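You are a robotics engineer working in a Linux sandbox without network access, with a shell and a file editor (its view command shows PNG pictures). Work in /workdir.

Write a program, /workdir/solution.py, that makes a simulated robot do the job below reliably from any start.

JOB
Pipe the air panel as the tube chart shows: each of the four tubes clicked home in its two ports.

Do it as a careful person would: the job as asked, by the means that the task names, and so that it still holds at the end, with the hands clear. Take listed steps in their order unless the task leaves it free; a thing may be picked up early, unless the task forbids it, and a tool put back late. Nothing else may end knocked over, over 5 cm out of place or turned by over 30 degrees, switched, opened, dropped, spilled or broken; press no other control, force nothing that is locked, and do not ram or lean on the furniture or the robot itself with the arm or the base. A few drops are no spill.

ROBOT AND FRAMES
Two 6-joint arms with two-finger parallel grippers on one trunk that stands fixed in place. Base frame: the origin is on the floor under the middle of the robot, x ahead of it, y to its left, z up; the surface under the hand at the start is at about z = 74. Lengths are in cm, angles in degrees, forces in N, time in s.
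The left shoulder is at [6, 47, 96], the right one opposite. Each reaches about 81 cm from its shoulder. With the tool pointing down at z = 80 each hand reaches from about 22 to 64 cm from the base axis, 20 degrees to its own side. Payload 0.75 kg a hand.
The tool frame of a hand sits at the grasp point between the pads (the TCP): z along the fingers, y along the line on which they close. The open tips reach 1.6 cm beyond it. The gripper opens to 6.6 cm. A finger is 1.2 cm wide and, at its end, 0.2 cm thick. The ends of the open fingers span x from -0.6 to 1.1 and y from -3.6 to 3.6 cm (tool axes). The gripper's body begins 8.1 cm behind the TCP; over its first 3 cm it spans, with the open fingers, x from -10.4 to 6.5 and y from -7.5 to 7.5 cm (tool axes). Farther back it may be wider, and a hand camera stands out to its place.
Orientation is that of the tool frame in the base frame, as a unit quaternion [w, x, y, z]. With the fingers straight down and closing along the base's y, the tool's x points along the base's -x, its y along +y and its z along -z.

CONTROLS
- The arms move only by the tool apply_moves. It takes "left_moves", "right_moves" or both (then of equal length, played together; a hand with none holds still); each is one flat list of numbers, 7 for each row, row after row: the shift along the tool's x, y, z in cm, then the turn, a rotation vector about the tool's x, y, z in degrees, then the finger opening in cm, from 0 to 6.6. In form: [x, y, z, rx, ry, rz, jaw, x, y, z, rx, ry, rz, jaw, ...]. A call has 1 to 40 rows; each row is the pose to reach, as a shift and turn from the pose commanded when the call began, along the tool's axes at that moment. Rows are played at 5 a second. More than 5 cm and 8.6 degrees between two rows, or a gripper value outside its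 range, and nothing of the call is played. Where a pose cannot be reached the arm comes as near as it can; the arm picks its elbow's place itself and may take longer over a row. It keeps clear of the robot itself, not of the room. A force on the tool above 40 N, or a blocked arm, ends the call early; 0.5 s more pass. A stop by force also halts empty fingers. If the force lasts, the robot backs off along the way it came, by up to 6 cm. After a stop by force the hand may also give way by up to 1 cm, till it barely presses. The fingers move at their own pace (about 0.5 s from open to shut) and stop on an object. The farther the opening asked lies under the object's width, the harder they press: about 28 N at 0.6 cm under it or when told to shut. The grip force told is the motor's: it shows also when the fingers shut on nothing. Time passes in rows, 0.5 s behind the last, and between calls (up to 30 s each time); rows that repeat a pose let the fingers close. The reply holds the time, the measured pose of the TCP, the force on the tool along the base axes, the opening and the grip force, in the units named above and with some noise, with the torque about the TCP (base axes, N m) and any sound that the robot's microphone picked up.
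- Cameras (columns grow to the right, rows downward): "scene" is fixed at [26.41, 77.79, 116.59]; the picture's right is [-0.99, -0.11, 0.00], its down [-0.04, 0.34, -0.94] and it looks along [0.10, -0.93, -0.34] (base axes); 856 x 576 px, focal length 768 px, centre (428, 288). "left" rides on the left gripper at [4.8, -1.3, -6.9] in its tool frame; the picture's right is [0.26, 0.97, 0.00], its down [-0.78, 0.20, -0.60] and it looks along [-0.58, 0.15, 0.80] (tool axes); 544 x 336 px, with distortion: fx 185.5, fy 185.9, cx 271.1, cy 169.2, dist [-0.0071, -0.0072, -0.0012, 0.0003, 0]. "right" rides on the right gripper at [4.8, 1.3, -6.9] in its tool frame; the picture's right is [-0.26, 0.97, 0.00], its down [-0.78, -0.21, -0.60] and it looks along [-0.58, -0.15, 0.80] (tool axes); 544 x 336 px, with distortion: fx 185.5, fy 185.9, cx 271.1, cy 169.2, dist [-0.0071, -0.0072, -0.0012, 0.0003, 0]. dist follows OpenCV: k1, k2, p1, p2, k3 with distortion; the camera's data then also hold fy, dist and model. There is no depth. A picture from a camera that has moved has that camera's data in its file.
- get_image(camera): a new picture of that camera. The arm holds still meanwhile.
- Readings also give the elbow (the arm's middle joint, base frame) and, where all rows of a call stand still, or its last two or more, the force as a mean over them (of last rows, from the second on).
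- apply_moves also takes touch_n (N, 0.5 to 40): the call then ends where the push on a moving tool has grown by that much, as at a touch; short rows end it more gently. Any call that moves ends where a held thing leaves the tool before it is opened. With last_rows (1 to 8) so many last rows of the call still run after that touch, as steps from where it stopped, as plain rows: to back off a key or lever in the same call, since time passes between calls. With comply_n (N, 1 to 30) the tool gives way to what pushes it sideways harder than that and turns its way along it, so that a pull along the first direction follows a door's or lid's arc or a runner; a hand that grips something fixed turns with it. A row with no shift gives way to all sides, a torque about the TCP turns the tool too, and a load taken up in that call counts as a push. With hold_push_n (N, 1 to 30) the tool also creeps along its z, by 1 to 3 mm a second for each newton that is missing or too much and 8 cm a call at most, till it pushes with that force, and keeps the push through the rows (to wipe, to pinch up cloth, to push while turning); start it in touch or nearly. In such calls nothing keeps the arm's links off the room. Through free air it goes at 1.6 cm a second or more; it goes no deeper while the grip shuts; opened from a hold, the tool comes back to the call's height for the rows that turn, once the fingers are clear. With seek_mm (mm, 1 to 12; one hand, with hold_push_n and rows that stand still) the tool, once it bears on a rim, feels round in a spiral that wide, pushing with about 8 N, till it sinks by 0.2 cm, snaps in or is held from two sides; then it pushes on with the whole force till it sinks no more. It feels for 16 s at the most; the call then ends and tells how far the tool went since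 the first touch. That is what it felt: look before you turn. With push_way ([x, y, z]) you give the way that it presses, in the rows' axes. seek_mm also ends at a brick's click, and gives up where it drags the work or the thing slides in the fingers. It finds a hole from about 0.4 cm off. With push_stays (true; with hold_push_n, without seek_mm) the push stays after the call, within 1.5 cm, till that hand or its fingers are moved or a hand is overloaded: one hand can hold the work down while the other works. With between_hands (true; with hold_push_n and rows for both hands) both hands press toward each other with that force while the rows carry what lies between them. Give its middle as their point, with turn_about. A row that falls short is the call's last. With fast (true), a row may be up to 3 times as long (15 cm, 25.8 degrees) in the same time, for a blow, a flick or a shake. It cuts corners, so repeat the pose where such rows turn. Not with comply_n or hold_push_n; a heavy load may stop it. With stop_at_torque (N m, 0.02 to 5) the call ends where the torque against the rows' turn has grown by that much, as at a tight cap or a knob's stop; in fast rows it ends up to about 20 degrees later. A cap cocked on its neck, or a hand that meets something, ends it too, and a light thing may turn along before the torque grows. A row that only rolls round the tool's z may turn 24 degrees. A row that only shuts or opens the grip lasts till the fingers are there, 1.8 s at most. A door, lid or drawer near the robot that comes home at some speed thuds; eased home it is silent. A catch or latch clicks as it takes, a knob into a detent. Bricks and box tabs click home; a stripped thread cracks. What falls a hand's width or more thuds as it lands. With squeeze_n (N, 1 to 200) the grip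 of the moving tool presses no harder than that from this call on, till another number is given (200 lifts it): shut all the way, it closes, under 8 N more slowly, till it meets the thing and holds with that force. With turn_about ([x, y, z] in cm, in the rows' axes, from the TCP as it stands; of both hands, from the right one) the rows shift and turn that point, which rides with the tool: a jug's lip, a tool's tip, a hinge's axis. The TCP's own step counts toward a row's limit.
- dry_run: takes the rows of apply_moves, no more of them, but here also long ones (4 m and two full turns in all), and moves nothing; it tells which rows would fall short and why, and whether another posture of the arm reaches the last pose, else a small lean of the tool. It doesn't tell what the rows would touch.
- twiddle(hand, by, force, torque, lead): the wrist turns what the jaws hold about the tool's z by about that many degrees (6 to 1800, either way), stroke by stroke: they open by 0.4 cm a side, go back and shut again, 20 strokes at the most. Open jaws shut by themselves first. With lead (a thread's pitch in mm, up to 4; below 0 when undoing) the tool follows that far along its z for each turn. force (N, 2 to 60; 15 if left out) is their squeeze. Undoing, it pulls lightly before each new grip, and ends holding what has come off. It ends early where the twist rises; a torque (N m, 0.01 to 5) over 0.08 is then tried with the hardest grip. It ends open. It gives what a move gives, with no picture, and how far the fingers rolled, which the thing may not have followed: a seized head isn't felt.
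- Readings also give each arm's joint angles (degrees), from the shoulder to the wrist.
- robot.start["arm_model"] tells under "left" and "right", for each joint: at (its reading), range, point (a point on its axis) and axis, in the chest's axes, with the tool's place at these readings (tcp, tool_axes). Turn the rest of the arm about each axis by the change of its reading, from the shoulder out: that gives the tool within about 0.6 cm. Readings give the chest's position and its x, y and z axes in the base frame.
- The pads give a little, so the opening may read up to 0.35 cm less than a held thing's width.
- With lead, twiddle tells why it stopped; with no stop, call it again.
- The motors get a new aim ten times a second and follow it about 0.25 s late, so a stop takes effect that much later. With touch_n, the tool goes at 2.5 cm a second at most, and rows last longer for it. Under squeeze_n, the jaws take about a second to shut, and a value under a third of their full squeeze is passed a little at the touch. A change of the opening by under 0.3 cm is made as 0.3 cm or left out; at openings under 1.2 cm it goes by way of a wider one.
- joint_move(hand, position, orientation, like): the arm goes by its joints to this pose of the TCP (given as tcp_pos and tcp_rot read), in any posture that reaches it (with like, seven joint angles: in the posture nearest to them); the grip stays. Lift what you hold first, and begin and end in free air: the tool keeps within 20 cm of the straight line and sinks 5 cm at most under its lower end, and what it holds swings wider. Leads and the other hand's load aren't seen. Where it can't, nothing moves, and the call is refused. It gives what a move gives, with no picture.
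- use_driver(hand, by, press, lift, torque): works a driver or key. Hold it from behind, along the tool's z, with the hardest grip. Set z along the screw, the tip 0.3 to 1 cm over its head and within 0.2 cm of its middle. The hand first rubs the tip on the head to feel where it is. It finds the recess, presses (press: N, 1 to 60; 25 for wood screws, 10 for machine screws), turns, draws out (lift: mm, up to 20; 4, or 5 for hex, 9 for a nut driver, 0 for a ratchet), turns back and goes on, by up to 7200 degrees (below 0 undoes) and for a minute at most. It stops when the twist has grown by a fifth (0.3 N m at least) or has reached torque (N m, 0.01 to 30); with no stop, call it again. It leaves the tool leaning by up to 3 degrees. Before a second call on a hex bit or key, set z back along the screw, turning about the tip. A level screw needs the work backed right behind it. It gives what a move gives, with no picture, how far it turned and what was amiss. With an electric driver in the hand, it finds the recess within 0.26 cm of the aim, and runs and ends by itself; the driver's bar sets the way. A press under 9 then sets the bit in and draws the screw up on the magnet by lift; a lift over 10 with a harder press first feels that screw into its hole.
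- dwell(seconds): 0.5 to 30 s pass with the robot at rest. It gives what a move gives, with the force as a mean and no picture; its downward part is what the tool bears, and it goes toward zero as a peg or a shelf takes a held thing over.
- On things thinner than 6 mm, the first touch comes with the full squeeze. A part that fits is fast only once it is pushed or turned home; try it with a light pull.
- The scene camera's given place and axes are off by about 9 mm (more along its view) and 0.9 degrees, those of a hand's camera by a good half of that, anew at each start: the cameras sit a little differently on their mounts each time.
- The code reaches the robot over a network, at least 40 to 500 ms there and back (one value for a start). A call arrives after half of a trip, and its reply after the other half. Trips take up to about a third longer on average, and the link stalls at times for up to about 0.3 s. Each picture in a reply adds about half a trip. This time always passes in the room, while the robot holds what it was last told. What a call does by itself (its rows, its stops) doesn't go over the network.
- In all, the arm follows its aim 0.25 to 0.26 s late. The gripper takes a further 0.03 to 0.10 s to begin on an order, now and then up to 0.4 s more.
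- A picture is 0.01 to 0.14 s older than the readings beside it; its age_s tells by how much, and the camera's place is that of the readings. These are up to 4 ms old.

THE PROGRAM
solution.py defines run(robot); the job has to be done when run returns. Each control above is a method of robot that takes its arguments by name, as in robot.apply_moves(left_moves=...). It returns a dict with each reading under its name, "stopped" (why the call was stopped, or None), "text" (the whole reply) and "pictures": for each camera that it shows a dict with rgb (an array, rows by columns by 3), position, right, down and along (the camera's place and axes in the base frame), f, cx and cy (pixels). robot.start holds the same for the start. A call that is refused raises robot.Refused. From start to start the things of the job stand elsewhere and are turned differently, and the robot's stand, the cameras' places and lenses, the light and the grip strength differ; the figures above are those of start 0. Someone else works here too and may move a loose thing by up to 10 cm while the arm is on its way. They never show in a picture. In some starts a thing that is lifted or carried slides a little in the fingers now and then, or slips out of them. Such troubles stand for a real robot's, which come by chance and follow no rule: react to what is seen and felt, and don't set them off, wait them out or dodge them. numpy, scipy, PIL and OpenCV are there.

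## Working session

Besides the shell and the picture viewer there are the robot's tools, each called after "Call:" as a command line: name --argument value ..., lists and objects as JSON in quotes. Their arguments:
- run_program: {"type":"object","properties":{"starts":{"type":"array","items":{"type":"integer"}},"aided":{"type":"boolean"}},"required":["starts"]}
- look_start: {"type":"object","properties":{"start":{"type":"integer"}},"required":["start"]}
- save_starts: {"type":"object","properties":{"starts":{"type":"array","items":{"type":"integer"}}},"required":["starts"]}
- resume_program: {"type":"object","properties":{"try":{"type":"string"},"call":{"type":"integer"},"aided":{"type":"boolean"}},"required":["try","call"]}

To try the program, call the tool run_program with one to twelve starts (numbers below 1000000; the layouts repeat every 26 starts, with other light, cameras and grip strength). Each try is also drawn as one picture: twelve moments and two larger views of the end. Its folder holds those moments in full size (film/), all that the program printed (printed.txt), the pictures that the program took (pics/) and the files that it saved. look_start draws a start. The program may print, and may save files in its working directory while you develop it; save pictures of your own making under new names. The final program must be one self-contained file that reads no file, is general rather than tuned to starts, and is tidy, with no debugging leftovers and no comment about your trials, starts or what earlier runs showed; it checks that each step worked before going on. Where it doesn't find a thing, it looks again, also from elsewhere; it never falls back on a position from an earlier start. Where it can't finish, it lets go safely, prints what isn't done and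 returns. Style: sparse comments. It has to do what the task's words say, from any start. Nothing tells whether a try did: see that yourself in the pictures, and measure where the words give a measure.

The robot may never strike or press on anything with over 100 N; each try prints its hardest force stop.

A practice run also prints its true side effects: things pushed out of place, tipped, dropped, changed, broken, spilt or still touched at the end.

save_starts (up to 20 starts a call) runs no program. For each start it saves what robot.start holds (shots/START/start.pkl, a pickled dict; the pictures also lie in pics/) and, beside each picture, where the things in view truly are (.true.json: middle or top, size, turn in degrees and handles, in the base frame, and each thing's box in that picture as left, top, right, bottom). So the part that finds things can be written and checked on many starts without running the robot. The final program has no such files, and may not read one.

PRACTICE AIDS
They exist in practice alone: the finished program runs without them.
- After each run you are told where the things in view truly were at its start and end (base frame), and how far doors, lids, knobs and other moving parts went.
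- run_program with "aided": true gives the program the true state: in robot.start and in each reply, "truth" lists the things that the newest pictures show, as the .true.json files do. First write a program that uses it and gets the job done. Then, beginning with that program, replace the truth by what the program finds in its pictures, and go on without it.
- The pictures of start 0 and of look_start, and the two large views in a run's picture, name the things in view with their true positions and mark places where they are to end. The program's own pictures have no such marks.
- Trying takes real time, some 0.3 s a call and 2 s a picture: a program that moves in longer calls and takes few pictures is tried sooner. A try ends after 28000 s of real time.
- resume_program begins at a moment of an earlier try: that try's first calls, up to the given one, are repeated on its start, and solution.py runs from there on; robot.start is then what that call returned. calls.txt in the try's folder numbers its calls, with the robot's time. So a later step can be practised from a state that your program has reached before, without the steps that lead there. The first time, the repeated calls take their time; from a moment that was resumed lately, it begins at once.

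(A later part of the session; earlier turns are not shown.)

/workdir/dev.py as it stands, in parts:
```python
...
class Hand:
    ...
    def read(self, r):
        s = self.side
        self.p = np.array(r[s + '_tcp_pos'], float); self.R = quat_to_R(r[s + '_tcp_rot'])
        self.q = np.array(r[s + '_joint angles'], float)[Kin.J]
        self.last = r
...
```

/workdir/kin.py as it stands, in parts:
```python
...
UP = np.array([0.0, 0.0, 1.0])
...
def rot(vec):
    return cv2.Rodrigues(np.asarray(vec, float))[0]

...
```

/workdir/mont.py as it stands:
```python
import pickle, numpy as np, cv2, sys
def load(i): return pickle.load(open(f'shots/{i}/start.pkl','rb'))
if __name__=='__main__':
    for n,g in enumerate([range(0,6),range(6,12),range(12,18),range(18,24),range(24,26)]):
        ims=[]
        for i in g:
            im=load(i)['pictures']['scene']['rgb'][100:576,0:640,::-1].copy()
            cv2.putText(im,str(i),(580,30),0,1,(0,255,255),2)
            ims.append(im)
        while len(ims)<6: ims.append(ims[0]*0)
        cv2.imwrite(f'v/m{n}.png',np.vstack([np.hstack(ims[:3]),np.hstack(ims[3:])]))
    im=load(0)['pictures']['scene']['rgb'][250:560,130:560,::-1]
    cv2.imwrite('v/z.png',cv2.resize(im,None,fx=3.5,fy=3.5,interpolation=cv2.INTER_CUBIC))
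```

```bash
cd /workdir; ls runs/003_start0 runs/003_start0/pics | head -80; cut -c1-200 runs/003_start0/printed.txt
```

```text
runs/003_start0:
calls.txt
film
film.png
log.pkl
pics
printed.txt
solution.py

runs/003_start0/pics:
000_left.json
000_left.png
000_right.json
000_right.png
000_scene.json
000_scene.png
003_left.json
003_left.png
007_left.json
007_left.png
011_left.json
011_left.png
014_left.json
014_left.png
018_left.json
018_left.png
022_right.json
022_right.png
025_right.json
025_right.png
029_right.json
029_right.png
033_right.json
033_right.png
037_right.json
037_right.png
041_left.json
041_left.png
044_left.json
044_left.png
048_left.json
048_left.png
049_scene.json
049_scene.png
051_left.json
051_left.png
052_scene.json
052_scene.png
054_left.json
054_left.png
056_left.json
056_left.png
057_scene.json
057_scene.png
059_left.json
059_left.png
060_scene.json
060_scene.png
062_left.json
062_left.png
063_scene.json
063_scene.png
065_left.json
065_left.png
066_scene.json
066_scene.png
t2.0 left err [-0.4   0.19  0.04] [ 0.5  0.5 -0. ] q [46.  28.5 76.   0.  76.1 16. ] F [-3.6, 3.0, -0.9] jaw 6.59 0.1 None []
t3.1 left err [-0.02 -0.2  -0.03] [-0.  -0.1 -0.2] q [46.  29.1 75.1  0.  75.8 15.7] F [-3.2, 4.1, -0.1] jaw 6.59 0.0 None []
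t: 3.1
left_tcp_pos: [39.98, 11.8, 91.97]
left_tcp_rot: [0.001, 0.26, 0.965, 0.0]
left_ft_force: [-3.2, 4.1, -0.1]
left_moment: [0.03, -0.01, 0.02]
left_opening: 6.59
left_grasp_force: 0.0
left_joint angles: [46.0, 29.1, 0.0, 75.1, 0.0, 75.8, 15.7]
left_elbow: [19.8, 32.8, 119.3]
right_tcp_pos: [30.68, -17.59, 105.78]
right_tcp_rot: [-0.006, -0.002, 1.0, -0.007]
right_ft_force: [1.0, 1.5, 0.7]
right_moment: [-0.02, 0.01, -0.01]
right_opening: 6.59
right_grasp_force: 0.0
right_joint angles: [50.0, 5.5, 0.0, 83.7, 0.0, 92.0, 49.7]
right_elbow: [11.6, -40.29, 125.3]
left joints allow a turn about the tool's z of: [190.0, -160.0]
chest position: [-0.0, -0.02, 96.0]
chest axes: [[1.0, 0.0, 0.0], [0.0, 1.0, 0.0], [0.0, 0.0, 1.0]]
t5.5 left err [-0.16 -0.03  0.34] [-0.9 -1.1  0.3] q [ 40.8  61.8  18.4   2.1 108.3  11.5] F [-4.0, 2.7, 0.3] jaw 6.59 0.0 None []
t6.7 left err [-0.24  0.07  0.09] [-0.5 -0.4  0.2] q [ 40.8  63.4  15.7   2.1 110.2  11.5] F [-2.1, 1.6, 0.4] jaw 6.59 0.0 None []
t10.0 left err [ 0.56  0.11 -0.53] [0.5 0.3 0.1] q [ 43.   24.5 104.7 -17.   23.   27. ] F [3.6, -2.4, -2.3] jaw 6.59 0.1 None []
t11.1 left err [-0.18  0.08 -0.18] [-0.4  0.1  0.1] q [ 43.6  23.1 106.6 -17.7  21.9  28.5] F [2.5, -2.1, -1.0] jaw 6.59 0.0 None []
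t13.7 left err [-0.4   0.38  0.61] [ 0.2 -0.4  0. ] q [ 52.   30.2  94.4 -27.4  17.7  35.3] F [-1.9, 2.0, 0.9] jaw 6.59 0.0 None []
t15.0 left err [-0.21 -0.06 -0.03] [-0.1 -0.2 -0.4] q [ 52.   31.6  93.4 -26.6  17.2  34.5] F [-2.6, 3.4, 0.4] jaw 6.59 0.1 None []
t18.7 left err [ 0.41 -0.61 -0.45] [-0.3 -0.1 -0.6] q [ 40.4  -1.  103.7   0.3  77.   39.7] F [2.8, -2.0, 0.6] jaw 6.59 0.0 None []
t19.9 left err [-0.07 -0.07  0.1 ] [-0.3  0.1 -0.1] q [ 40.2  -2.5 104.3   0.3  78.   40. ] F [3.4, -2.7, 0.5] jaw 6.59 0.0 None []
t22.9 right err [-0.28 -0.18  0.22] [-0.4  0.5 -0.1] q [45.9 28.6 75.5  0.  76.6 16. ] F [-3.5, -2.9, -0.6] jaw 6.59 0.0 None []
t24.1 right err [ 0.08  0.08 -0.05] [ 0.1  0.  -0.1] q [45.8 29.1 75.2  0.  75.6 15.8] F [-2.1, -2.3, -0.2] jaw 6.59 0.1 None []
t26.6 right err [-0.2   0.14  0.17] [ 0.5 -1.1  0.1] q [ 41.1  63.   16.3   1.6 109.4  11.3] F [-3.4, -2.4, -0.3] jaw 6.59 0.1 None []
t27.8 right err [-0.22  0.01 -0.23] [ 0.4 -0.6  0.1] q [ 40.9  63.3  16.5   1.9 109.5  11.2] F [0.8, 0.4, 0.1] jaw 6.59 0.1 None []
t31.0 right err [ 0.1  -0.34 -0.53] [-0.6  1.  -0.6] q [ 43.3  23.9 105.5 -17.   23.5  27.8] F [3.4, 1.9, -2.4] jaw 6.59 0.0 None []
t32.1 right err [ 0.03  0.04 -0.02] [ 0.1 -0.2  0.5] q [ 43.6  23.2 106.  -17.9  22.3  28. ] F [3.1, 1.8, -1.8] jaw 6.59 0.0 None []
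t34.8 right err [-0.43 -0.17  0.67] [ 0.1 -0.6  0. ] q [ 52.2  30.3  94.2 -27.5  17.6  35.5] F [-2.8, -2.7, 0.9] jaw 6.59 0.1 None []
t36.1 right err [-0.23  0.21  0.06] [ 0.2 -0.3  0.2] q [ 52.1  31.6  93.2 -27.   17.3  35. ] F [-2.6, -2.9, 0.2] jaw 6.59 0.1 None []
t40.1 right err [ 0.7   0.4  -0.23] [0.3 0.1 0.5] q [ 32.9  -6.3 109.2   0.4  77.   32.4] F [2.6, 2.5, 0.8] jaw 6.59 0.0 None []
t41.3 right err [-0.06 -0.1   0.02] [ 0.3  0.2 -0.1] q [ 32.8  -8.1 110.7   0.4  77.4  32.9] F [2.7, 1.5, -0.4] jaw 6.59 0.1 None []
t46.2 left err [0.29 0.6  0.47] [ 0.3 -0.   1.1] q [ 56.1  60.   33.3 -20.4 116.1 -37. ] F [-4.5, 6.5, 0.4] jaw 3.51 0.0 None []
t47.6 left err [ 0.15 -0.07 -0.12] [ 0.2 -0.  -0.2] q [ 56.8  61.6  31.1 -20.7 116.2 -37.9] F [2.1, -1.2, 0.8] jaw 3.51 0.2 None []
t49.8 left err [ 0.11 -0.14  0.42] [-0.5 -0.5 -0.4] q [ 56.9  64.7  37.2 -19.4 106.9 -34.1] F [0.9, -2.1, 1.3] jaw 3.51 0.1 None []
t51.0 left err [-0.25  0.18 -0.48] [0.6 0.5 0.1] q [ 56.9  65.7  37.5 -19.1 107.2 -33.9] F [-4.4, 6.6, 1.6] jaw 3.51 0.0 None []
t53.0 left err [-0.12  0.05  0.09] [ 0.6  0.4 -0.1] q [ 56.9  68.7  36.1 -19.  105.4 -33.5] F [-5.1, 6.3, 2.0] jaw 3.51 0.1 None []
t54.2 left err [-0.01 -0.18 -0.43] [-0.4 -0.1 -0.2] q [ 56.9  68.8  36.5 -18.8 103.9 -33. ] F [2.1, -3.9, -0.3] jaw 3.51 0.0 None []
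t57.7 left err [-0.15  0.02  1.56] [0.2 0.  0.2] q [ 56.9  70.   36.2 -18.8 103.7 -32.5] F [-2.4, 4.9, 0.8] jaw 3.51 0.0 stopped in row 5 (left hand): the force on the tool changed by as much as was a
t: 57.7
left_tcp_pos: [38.15, 9.04, 75.93]
left_tcp_rot: [-0.214, 0.673, 0.675, 0.213]
left_ft_force: [-2.4, 4.9, 0.8]
left_moment: [-0.04, -0.06, -0.03]
left_opening: 3.51
left_grasp_force: 0.0
left_joint angles: [56.9, 70.0, 0.0, 36.2, -18.8, 103.7, -32.5]
left_elbow: [22.51, 21.7, 100.6]
right_tcp_pos: [31.8, -30.22, 100.05]
right_tcp_rot: [-0.003, 0.003, 1.0, 0.003]
right_ft_force: [1.3, -0.2, 1.0]
right_moment: [-0.01, 0.06, 0.0]
right_opening: 6.59
right_grasp_force: 0.1
right_joint angles: [32.8, -8.4, 0.0, 111.0, 0.4, 77.5, 33.0]
right_elbow: [7.31, -46.19, 126.49]
left joints allow a turn about the tool's z of: [140.0, -200.0]
chest position: [-0.0, -0.02, 96.0]
chest axes: [[1.0, 0.0, 0.0], [0.0, 1.0, 0.0], [0.0, 0.0, 1.0]]
stopped in row 5 (left hand): the force on the tool changed by as much as was asked; the commanded pose now lies on the row's line, as far along as the tool got
t61.1 left err [ 0.08 -0.02  0.1 ] [ 0.1 -0.1  0.1] q [ 56.9  70.   36.  -18.8 103.8 -32.5] F [-3.3, 4.3, 0.6] jaw 1.35 27.6 None []
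t63.4 left err [-0.25  0.31 -1.01] [0.9 0.5 0.2] q [ 56.9  63.3  36.4 -19.6 111.  -34.9] F [-1.6, 0.7, -2.0] jaw 1.35 28.8 None []
t67.7 left err [ 0.11 -0.26  0.66] [-0.5 -0.3 -0.5] q [ 48.3  27.2  87.7   4.6  55.3 -24.6] F [2.3, -3.8, -1.3] jaw 1.35 27.8 None []
t72.0 left err [-1.33 -0.75  0.6 ] [ 6.8  4.7 -4.8] q [  41.4   20.1  113.9   95.5    5.5 -102.3] F [2.7, -2.2, -1.7] jaw 1.35 28.0 None []
t75.2 left err [-1.1   4.28  0.45] [ 2.2  2.9 -1.7] q [  46.    30.4   99.   130.     1.2 -130.1] F [-2.3, 2.1, 1.3] jaw 1.35 27.9 None []
t: 75.2
left_tcp_pos: [46.9, 4.28, 87.45]
left_tcp_rot: [0.397, 0.355, 0.828, -0.176]
left_ft_force: [-2.3, 2.1, 1.3]
left_moment: [-0.02, 0.01, -0.01]
left_opening: 1.35
left_grasp_force: 27.9
left_joint angles: [46.0, 30.4, 0.0, 99.0, 130.0, 1.2, -130.1]
left_elbow: [20.11, 32.41, 118.89]
left hand out of reach, approached as far as the arm can: row 4 (row 4: joint 4, 6 at its end (1 is at the shoulder); short by 1.3 cm and 1.0 degrees)
right_tcp_pos: [31.79, -30.23, 100.01]
right_tcp_rot: [-0.003, 0.003, 1.0, 0.003]
right_ft_force: [0.3, 0.1, 0.3]
right_moment: [-0.07, 0.04, -0.01]
right_opening: 6.59
right_grasp_force: 0.0
right_joint angles: [32.8, -8.4, 0.0, 111.0, 0.4, 77.4, 33.0]
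right_elbow: [7.31, -46.19, 126.49]
left joints allow a turn about the tool's z of: [20.0, -350.0]
chest position: [-0.0, -0.02, 96.0]
chest axes: [[1.0, 0.0, 0.0], [0.0, 1.0, 0.0], [0.0, 0.0, 1.0]] [{'name': 'blue air tube', 'centre': [34.1, -13.1, 74.4], 'corners': [[33.3, 1.4, 74.7], [34.9, -27.7, 74.7], [34.9, -27.7, 74.7], [33.3
```

View /workdir/runs/003_start0/film.png

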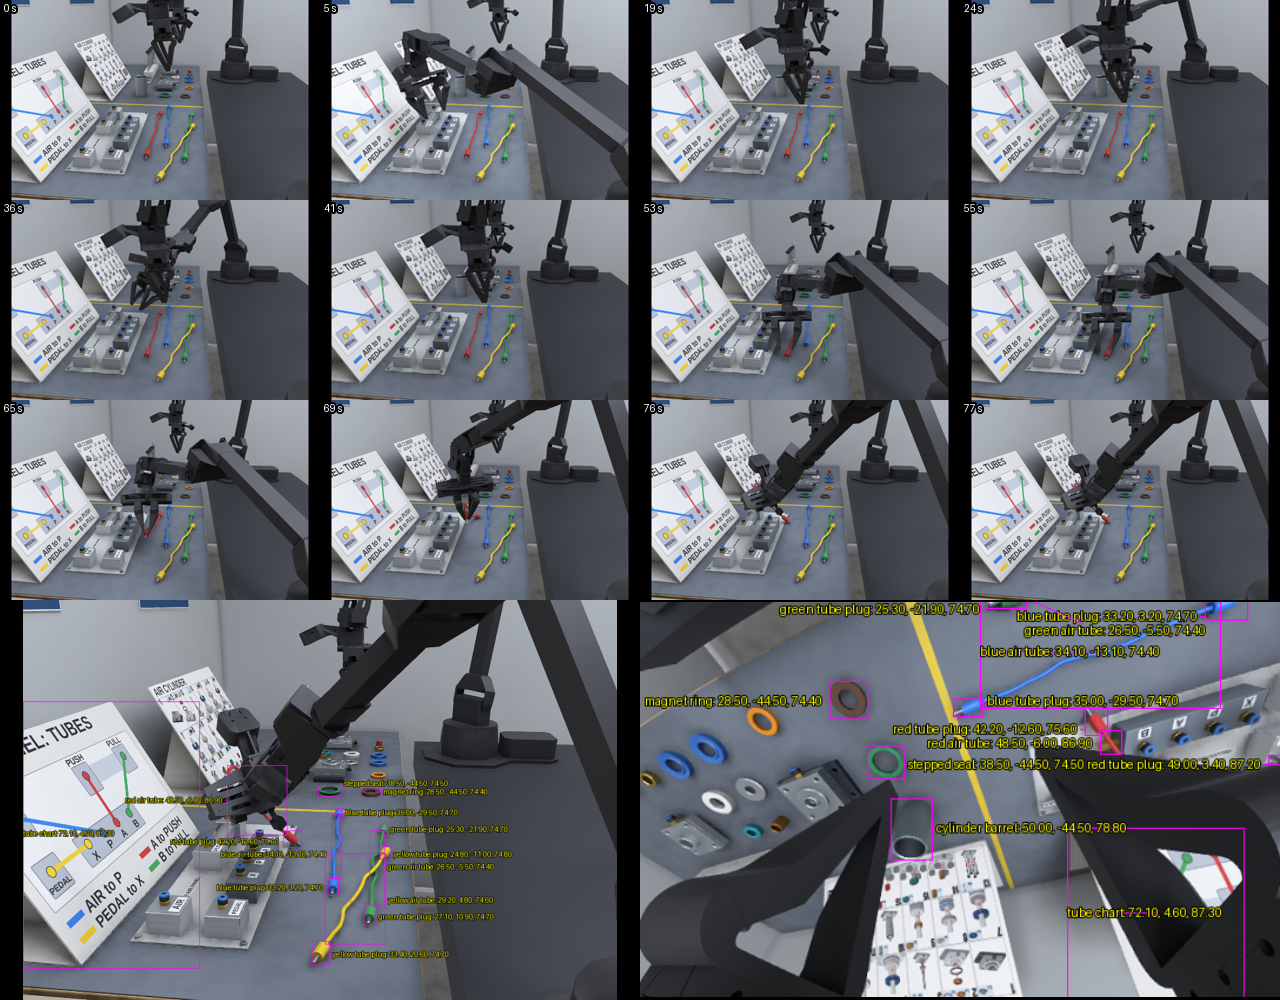

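```bash
cd /workdir; cat > sheet.py <<'E'
import sys, cv2, numpy as np, glob, os
def sheet(files, out, cols=3, scale=1.0, rot=True):
    ims=[]
    for f in files:
        im=cv2.imread(f)
        if 'scene' in f: im=cv2.resize(im[140:576,40:746],(544,336),interpolation=cv2.INTER_AREA)
        elif rot: im=im[::-1,::-1].copy()
        im=cv2.resize(im,None,fx=scale,fy=scale,interpolation=cv2.INTER_CUBIC)
        cv2.putText(im,os.path.basename(f)[:-4],(5,18),0,0.6,(0,255,255),2)
        ims.append(im)
    while len(ims)%cols: ims.append(ims[0]*0)
    cv2.imwrite(out,np.vstack([np.hstack(ims[i:i+cols]) for i in range(0,len(ims),cols)]))
if __name__=='__main__':
    d=sys.argv[1]; cols=int(sys.argv[2]); sc=float(sys.argv[3])
    fs=[sorted(glob.glob(f'{d}/pics/{int(n):03d}_*.png'))[0] for n in sys.argv[4:]]
    sheet(fs,'v/s.png',cols,sc)
E
python3 sheet.py runs/003_start0 3 1.15 3 7 11 14 22 25 29 33 41; cp v/s.png v/s1.png;  python3 sheet.py runs/003_start0 3 1.15 44 48 51 54 56 59 62 63 65
```

```text
(no output)
```

View /workdir/v/s1.png

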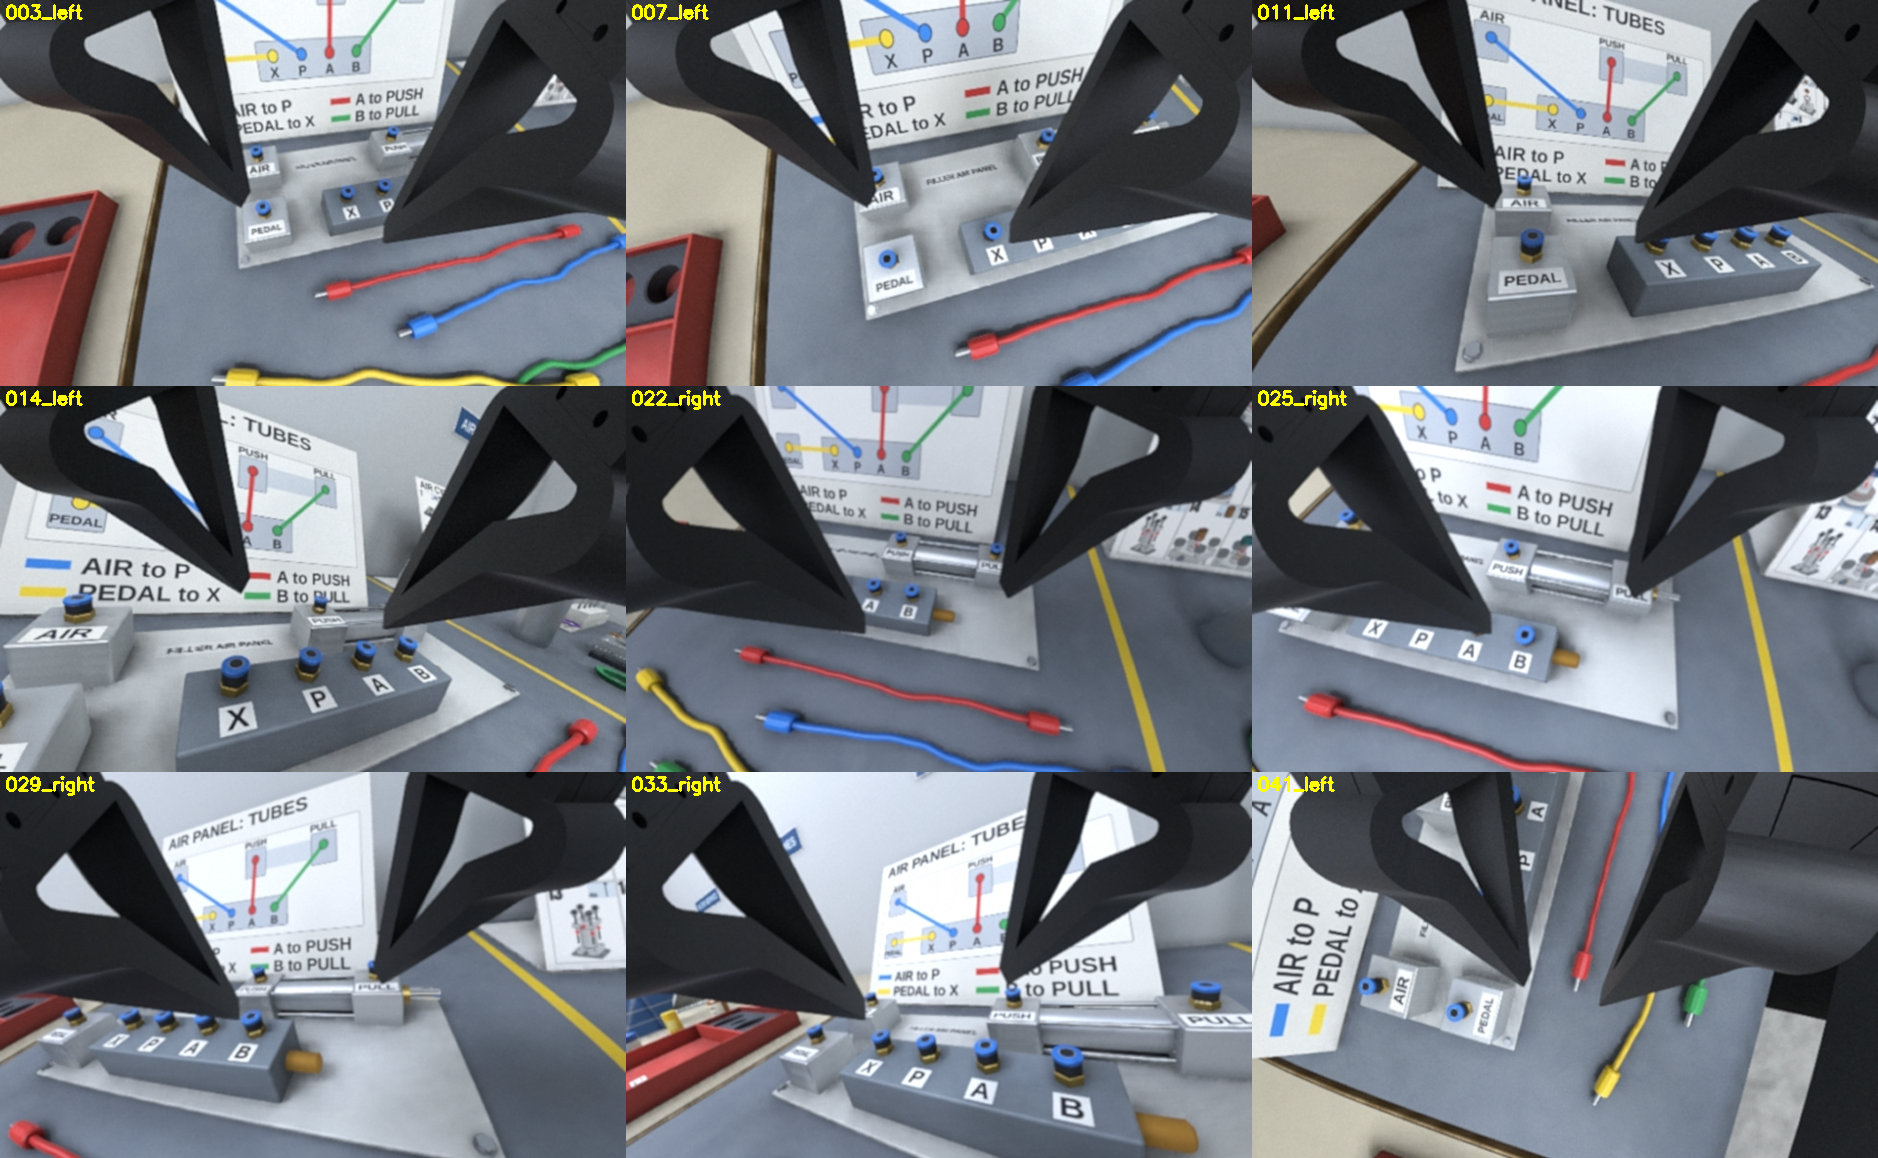

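View /workdir/v/s.png

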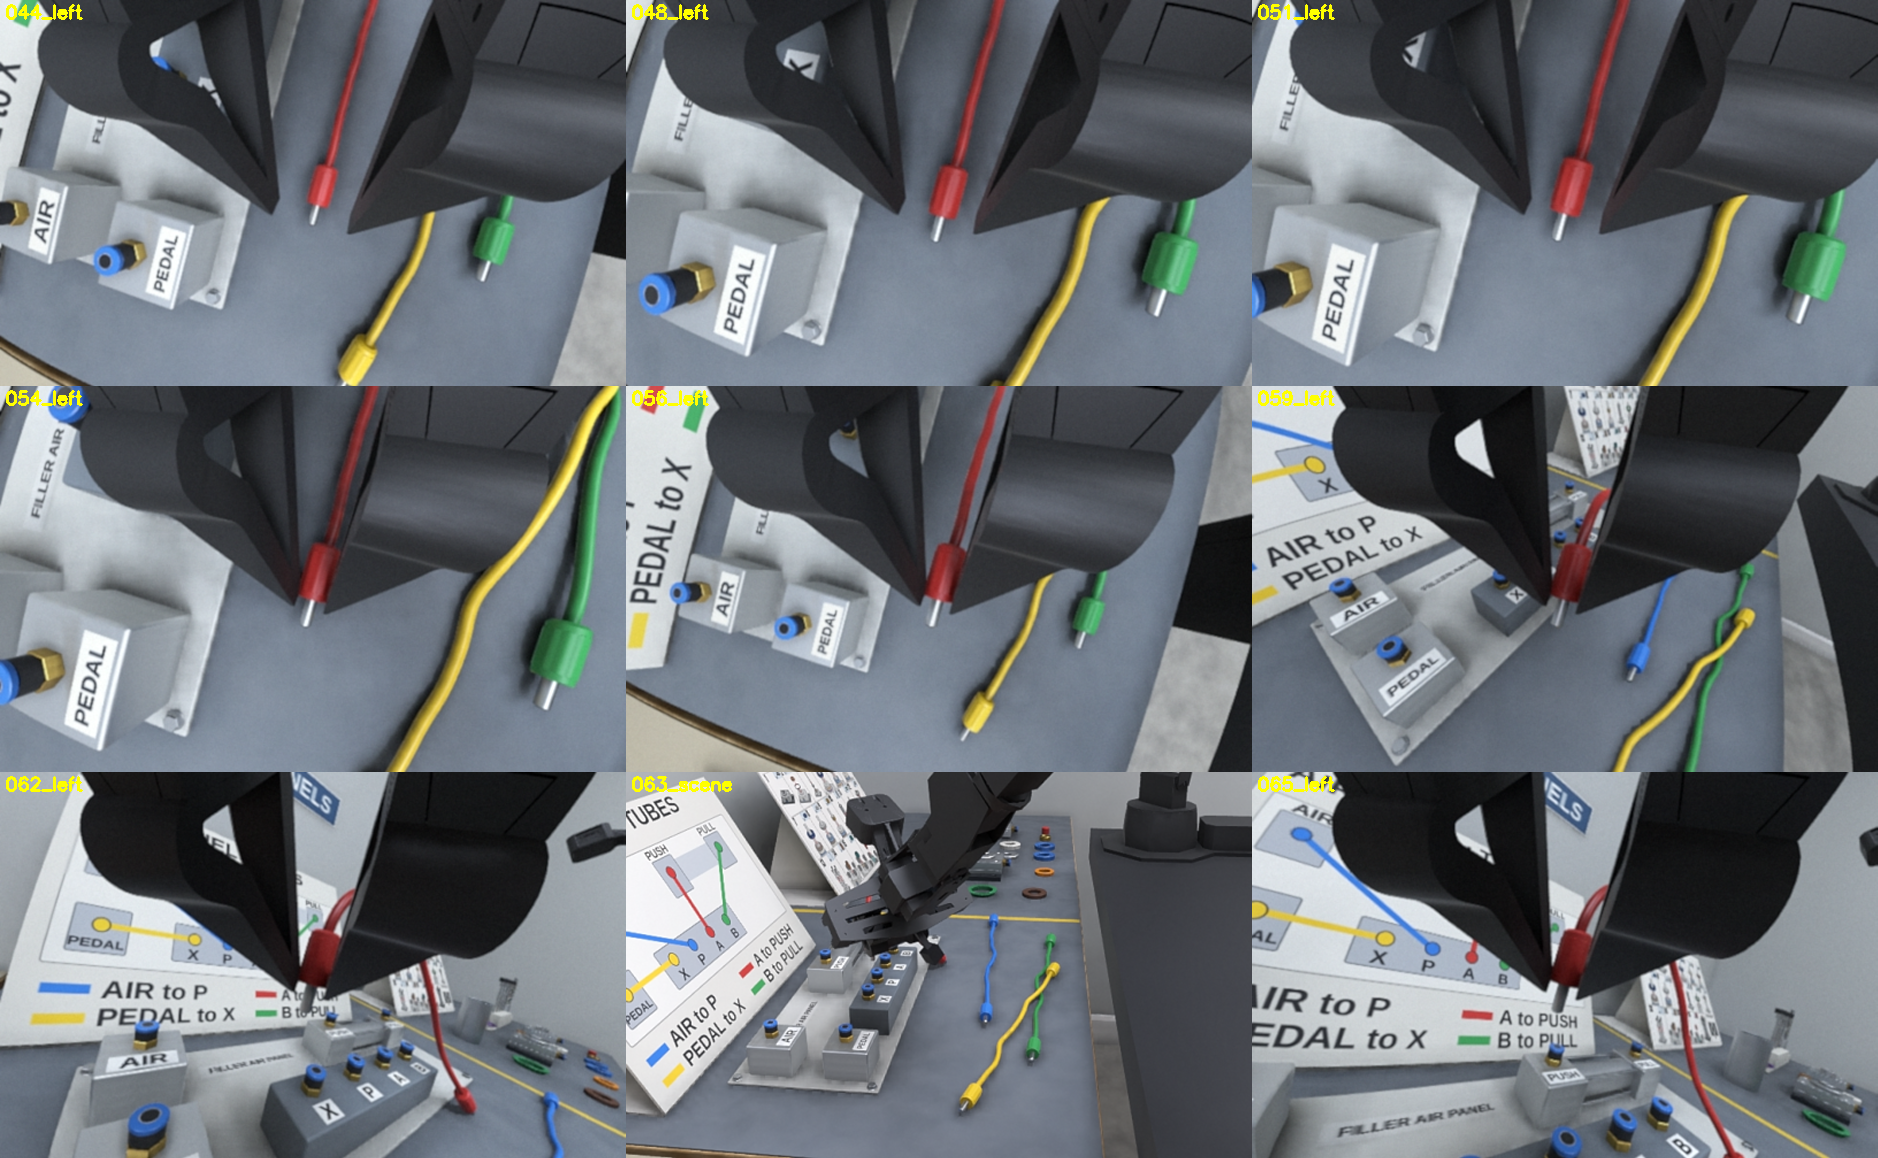

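```bash
cd /workdir; python3 -c "
import cv2,numpy as np
def crop(n,x,y,w=110,h=110,k=5.6):
    im=cv2.imread(f'runs/003_start0/pics/{n}.png')[::-1,::-1]
    x=int(x/1.15);y=int(y/1.15)
    x=max(x,w//2);y=min(y,336-h//2)
    c=im[y-h//2:y+h//2,x-w//2:x+w//2]
    c=((c/255.)**0.7*255).astype(np.uint8)
    return cv2.resize(c,None,fx=k,fy=k,interpolation=cv2.INTER_CUBIC)
a=[crop('033_right',440,300),crop('048_left',55,290),crop('054_left',555,275)]
b=[crop('056_left',320,195),crop('062_left',320,195),crop('065_left',320,195)]
cv2.imwrite('v/z.png',np.vstack([np.hstack(a),np.hstack(b)]))
"; cat runs/003_start0/calls.txt | sed -n '45,54p' | cut -c1-250
```

```text
45 61.6 s get_image
46 63.4 s apply_moves
47 63.9 s get_image
48 64.6 s get_image
49 67.7 s apply_moves
50 68.1 s get_image
51 68.8 s get_image
52 72.0 s apply_moves
53 72.4 s get_image
54 73.1 s get_image
```

View /workdir/v/z.png

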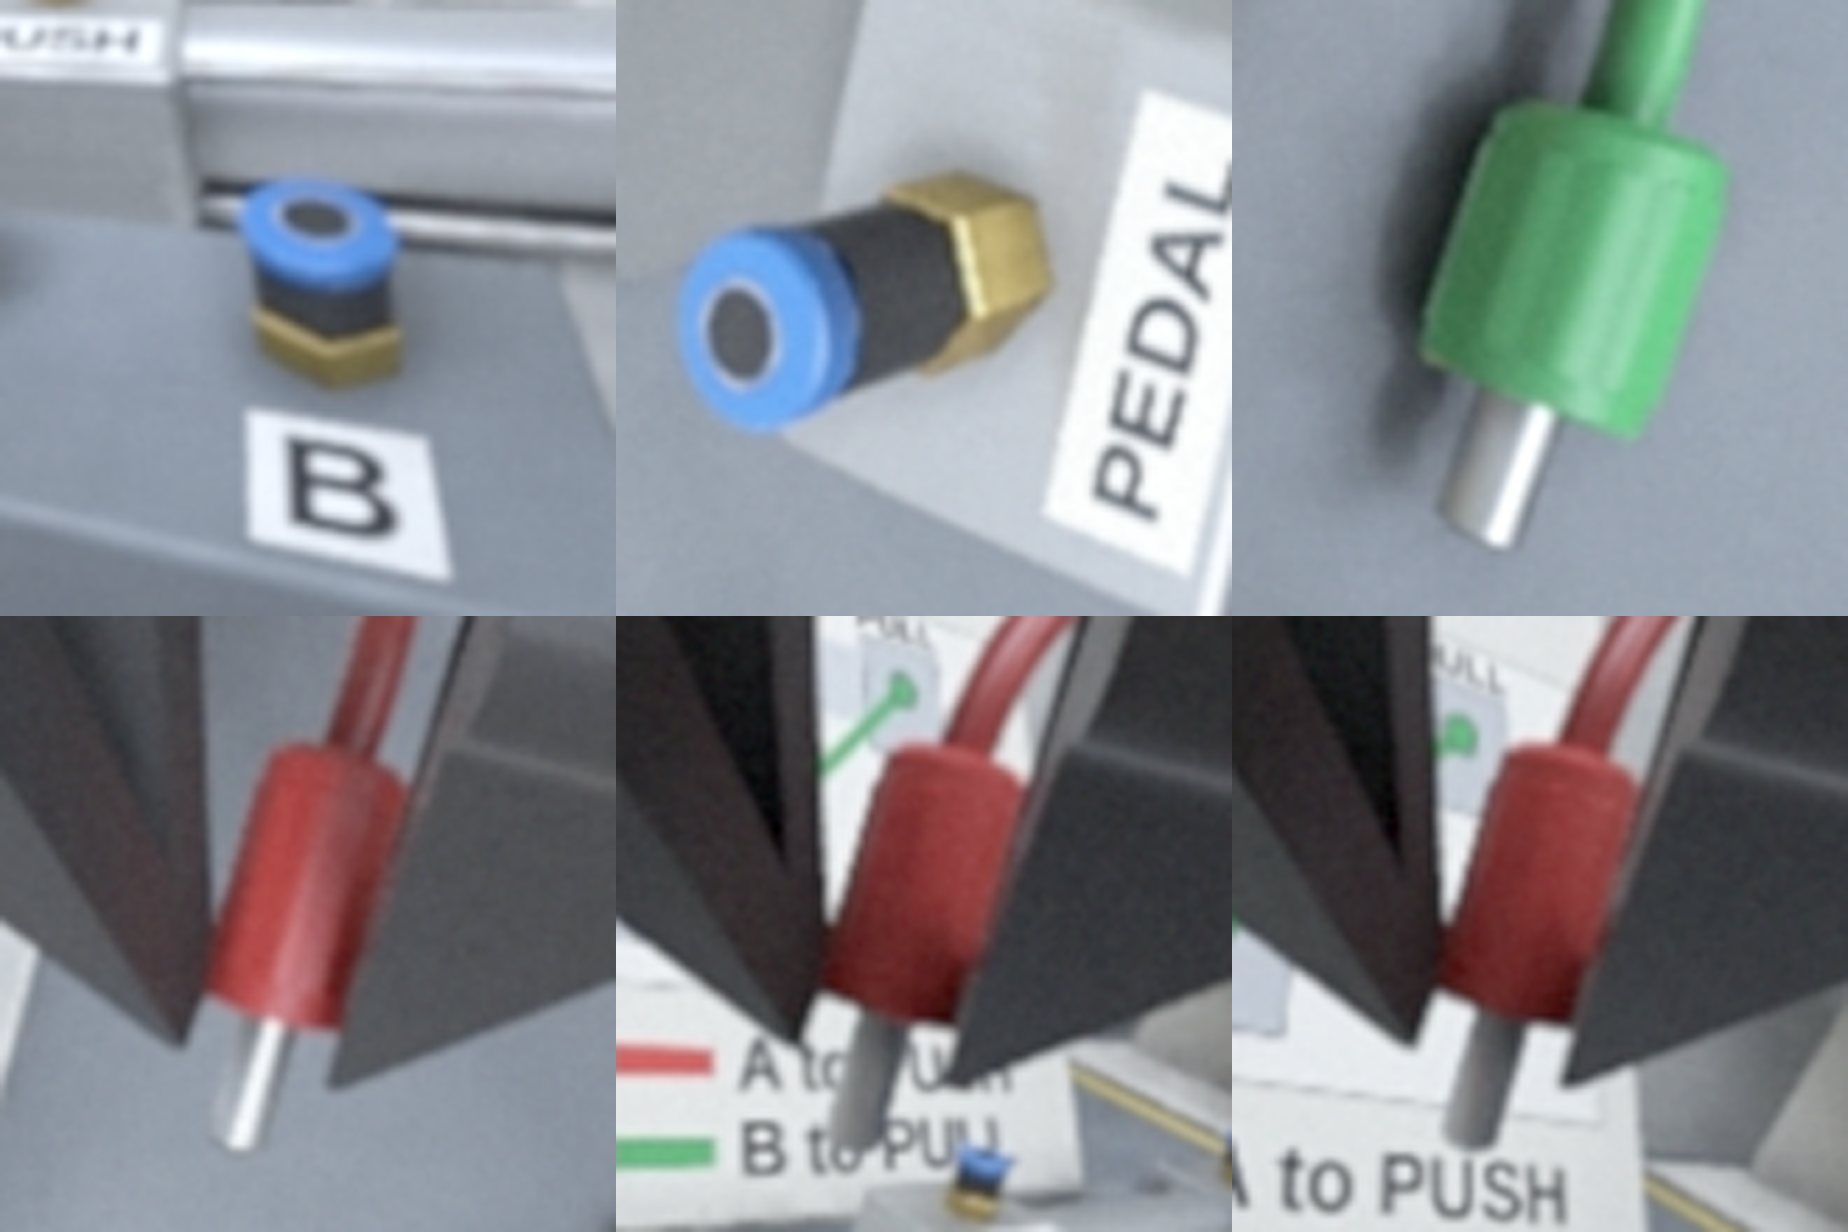

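```bash
cd /workdir; cat > cam.py <<'E'
class Camera:
    def __init__(self, pic):
        self.rgb = pic['rgb']
        self.p = np.array(pic['position'], float)
        u, _, vt = np.linalg.svd(np.column_stack([pic['right'], pic['down'], pic['along']]))
        self.R = u @ vt
        self.f = np.array([pic['f'], pic.get('fy', pic['f'])], float)
        self.c = np.array([pic['cx'], pic['cy']], float)
        self.k = np.array(pic.get('dist', np.zeros(5)), float)
    def warp(self, n):
        k1, k2, p1, p2, k3 = self.k
        x, y = n[..., 0], n[..., 1]
        r2 = np.minimum(x * x + y * y, 4.0)
        g = r2 * (k1 + r2 * (k2 + r2 * k3))
        return np.stack([x * g + 2 * p1 * x * y + p2 * (r2 + 2 * x * x), y * g + p1 * (r2 + 2 * y * y) + 2 * p2 * x * y], -1)
    def pixel(self, local):
        n = local[..., :2] / np.maximum(local[..., 2:], 0.3)
        return (n + self.warp(n)) * self.f + self.c
    def project(self, X):
        return self.pixel((np.asarray(X, float) - self.p) @ self.R)
    def depth(self, X):
        return (np.asarray(X, float) - self.p) @ self.R[:, 2]
    def ray(self, px):
        d = (np.asarray(px, float) - self.c) / self.f
        n = d
        for _ in range(8):
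            n = d - self.warp(n)
        v = np.concatenate([n, np.ones_like(n[..., :1])], -1) @ self.R.T
        return v / np.linalg.norm(v, axis=-1, keepdims=True)
    def on_level(self, px, z):
        v = self.ray(px)
        return self.p + v * ((z - self.p[2]) / v[..., 2:])
E
cat > ba1.py <<'E'
from kin import *
exec(open('cam.py').read())
import pickle
from scipy.optimize import least_squares
from scipy import ndimage as ndi
np.set_printoptions(precision=2,suppress=True,linewidth=150)
log=pickle.load(open('runs/003_start0/log.pkl','rb'))
cams=[]
for n,kw,r in log:
    for c,p in r['pictures'].items():
        cam=Camera(p); cam.name=c; cam.reply=r; cams.append(cam)
cams=cams[:15]
sc=cams[0]
px={'AIR':(203,423),'PEDAL':(288,428),'X':(313,383),'P':(323,365),'A':(332,348),'B':(341,334),'PUSH':(265,343),'PULL':(295,304)}
P0=np.array([sc.on_level(v,79.5) for v in px.values()]); print(P0)
def blobs(cam):
    rgb=cam.rgb.astype(float); b=(rgb[...,2]-rgb[...,0])/(rgb[...,2]+10)
    m=ndi.binary_fill_holes(b>0.4); lab,n=ndi.label(m); out=[]
    for i,s in enumerate(ndi.find_objects(lab)):
        mm=lab[s]==i+1
        if mm.sum()<15: continue
        cs=cv2.findContours(mm.astype(np.uint8),0,1)[0][0]; h=cv2.convexHull(cs); M=cv2.moments(h)
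        if M['m00']<5: continue
        out.append((M['m10']/M['m00']+s[1].start,M['m01']/M['m00']+s[0].start,mm.sum()))
    return np.array(out)
ims=[]
for i,cam in enumerate(cams):
    B=blobs(cam); im=cam.rgb[...,::-1].copy()
    for b in B: cv2.circle(im,(int(b[0]),int(b[1])),2,(0,255,255),-1)
    for q in cam.project(P0): cv2.circle(im,(int(q[0]),int(q[1])),3,(255,0,255),1)
    if cam.name!='scene': ims.append(im[::-1,::-1])
cv2.imwrite('v/z.png',np.vstack([np.hstack(ims[i:i+3]) for i in range(2,14,3)]))
E
python3 ba1.py
```

```text
[[ 54.86  16.21  79.5 ]
 [ 46.55  16.22  79.5 ]
 [ 46.53   6.91  79.5 ]
 [ 46.52   2.53  79.5 ]
 [ 46.57  -2.03  79.5 ]
 [ 46.41  -6.16  79.5 ]
 [ 54.75  -2.54  79.5 ]
 [ 54.71 -15.37  79.5 ]]
```

View /workdir/v/z.png

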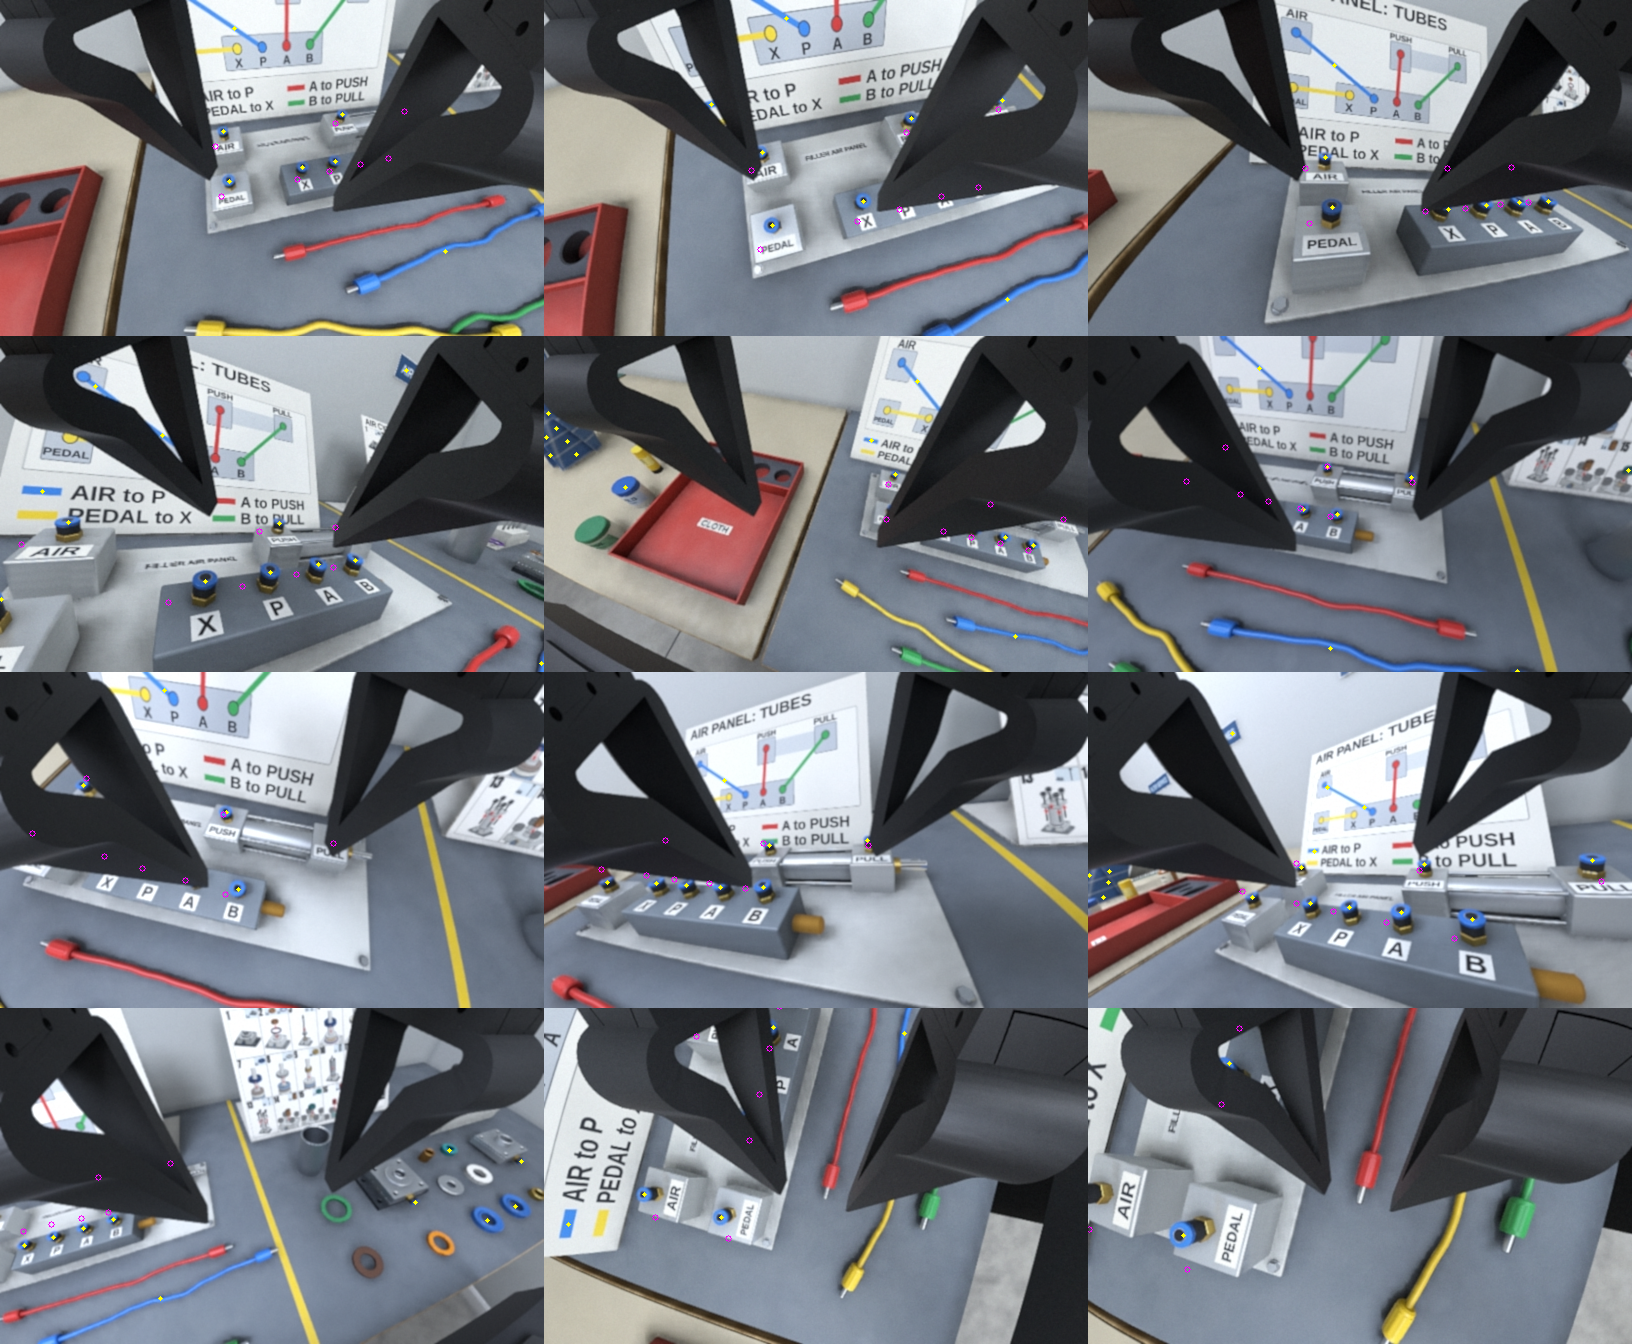

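```bash
cd /workdir; cat > ba2.py <<'E'
from kin import *
exec(open('cam.py').read())
import pickle, json
from mont import load
from scipy.optimize import least_squares
from scipy import ndimage as ndi
np.set_printoptions(precision=2,suppress=True,linewidth=150)
def blobs(cam):
    rgb=cv2.resize(cam.rgb.astype(np.float32),None,fx=3,fy=3,interpolation=cv2.INTER_CUBIC); b=(rgb[...,2]-rgb[...,0])/(rgb[...,2]+25)
    m=b>0.38; lab,n=ndi.label(m); out=[]
    for i,s in enumerate(ndi.find_objects(lab)):
        mm=lab[s]==i+1
        if mm.sum()<90: continue
        cs=cv2.findContours(mm.astype(np.uint8),0,1)[0][0]; h=cv2.convexHull(cs); M=cv2.moments(h)
        if M['m00']<50: continue
        out.append(((M['m10']/M['m00']+s[1].start-1)/3,(M['m01']/M['m00']+s[0].start-1)/3,M['m00']/9))
    return np.array(out)
M0=np.array([[8.3,16.2],[0,16.2],[0,6.9],[0,2.5],[0,-2],[0,-6.2],[8.3,-2.5],[8.3,-15.4]])
def Rz(a): return rot(UP*np.radians(a))
obs=[];poses=[];cams=[]
for i in range(26):
    cam=Camera(load(i)['pictures']['scene']); B=blobs(cam); W=cam.on_level(B[:,:2],79.7)[:,:2]
    best=(-1,)
    for yaw in np.arange(-12,13,1.5):
      for sc in [0.95,1,1.05]:
        Mr=M0@Rz(yaw)[:2,:2].T*sc
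        for w in W:
            for m in Mr:
                d=np.linalg.norm((Mr-m+w)[:,None]-W[None],axis=2); s=np.exp(-d.min(1)**2/1.0).sum()
                if s>best[0]: best=(s,yaw,w-m,d.argmin(1),d.min(1))
    poses.append([*best[2],best[1]]); cams.append(cam)
    for k in range(8):
        if best[4][k]<1.5: obs.append((i,k,B[best[3][k],:2]))
T=[[t for t in json.load(open(f'shots/{i}/pics/000_scene.true.json'))['things'] if 'plug' in t['name']] for i in range(26)]
def unpack(x): return x[:24].reshape(8,3),x[24:24+78].reshape(26,3),x[102:].reshape(26,6)
import copy
def fixed(i,e):
    c=copy.copy(cams[i]); c.p=c.p+e[:3]; c.R=rot(np.radians(e[3:]))@c.R; return c
def res(x):
    M,P,E=unpack(x); r=[]
    cs=[fixed(i,E[i]) for i in range(26)]
    for i,k,b in obs: r+=list((cs[i].project(Rz(P[i,2])@M[k]+[P[i,0],P[i,1],0])-b)/0.3)
    for i in range(26):
        for t in T[i]:
            b=t['box']
            if b[0]>0 and b[2]<855 and b[3]<575: r+=list((cs[i].project(t['centre'])-[(b[0]+b[2])/2-.5,(b[1]+b[3])/2-.5])/2.5)
    r+=list((E/0.6).ravel()); r+=[100*M[2,0],100*M[5,0],100*(M[3,1]+M[4,1])]
    return np.array(r)
x0=np.r_[np.c_[M0,[79.7]*8].ravel(),np.ravel(poses),np.zeros(156)]
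s=least_squares(res,x0,loss='soft_l1',max_nfev=40)
M,P,E=unpack(s.x); print(M); print(np.c_[P,E,[sum(o[0]==i for o in obs) for i in range(26)]]); print(np.median(np.abs(s.fun[:2*len(obs)]))*.3)
pickle.dump((M,P,E),open('ba2.pkl','wb'))
E
time python3 ba2.py
```

```text
/workdir/ba2.py:9: RuntimeWarning: divide by zero encountered in divide
  rgb=cv2.resize(cam.rgb.astype(np.float32),None,fx=3,fy=3,interpolation=cv2.INTER_CUBIC); b=(rgb[...,2]-rgb[...,0])/(rgb[...,2]+25)
Traceback (most recent call last):
  File "/workdir/ba2.py", line 50, in <module>
    s=least_squares(res,x0,loss='soft_l1',max_nfev=40)
  File "/workdir/ba2.py", line 45, in res
    b=t['box']
      ~^^^^^^^
KeyError: 'box'

real	0m5.117s
user	0m4.917s
sys	0m0.502s
```

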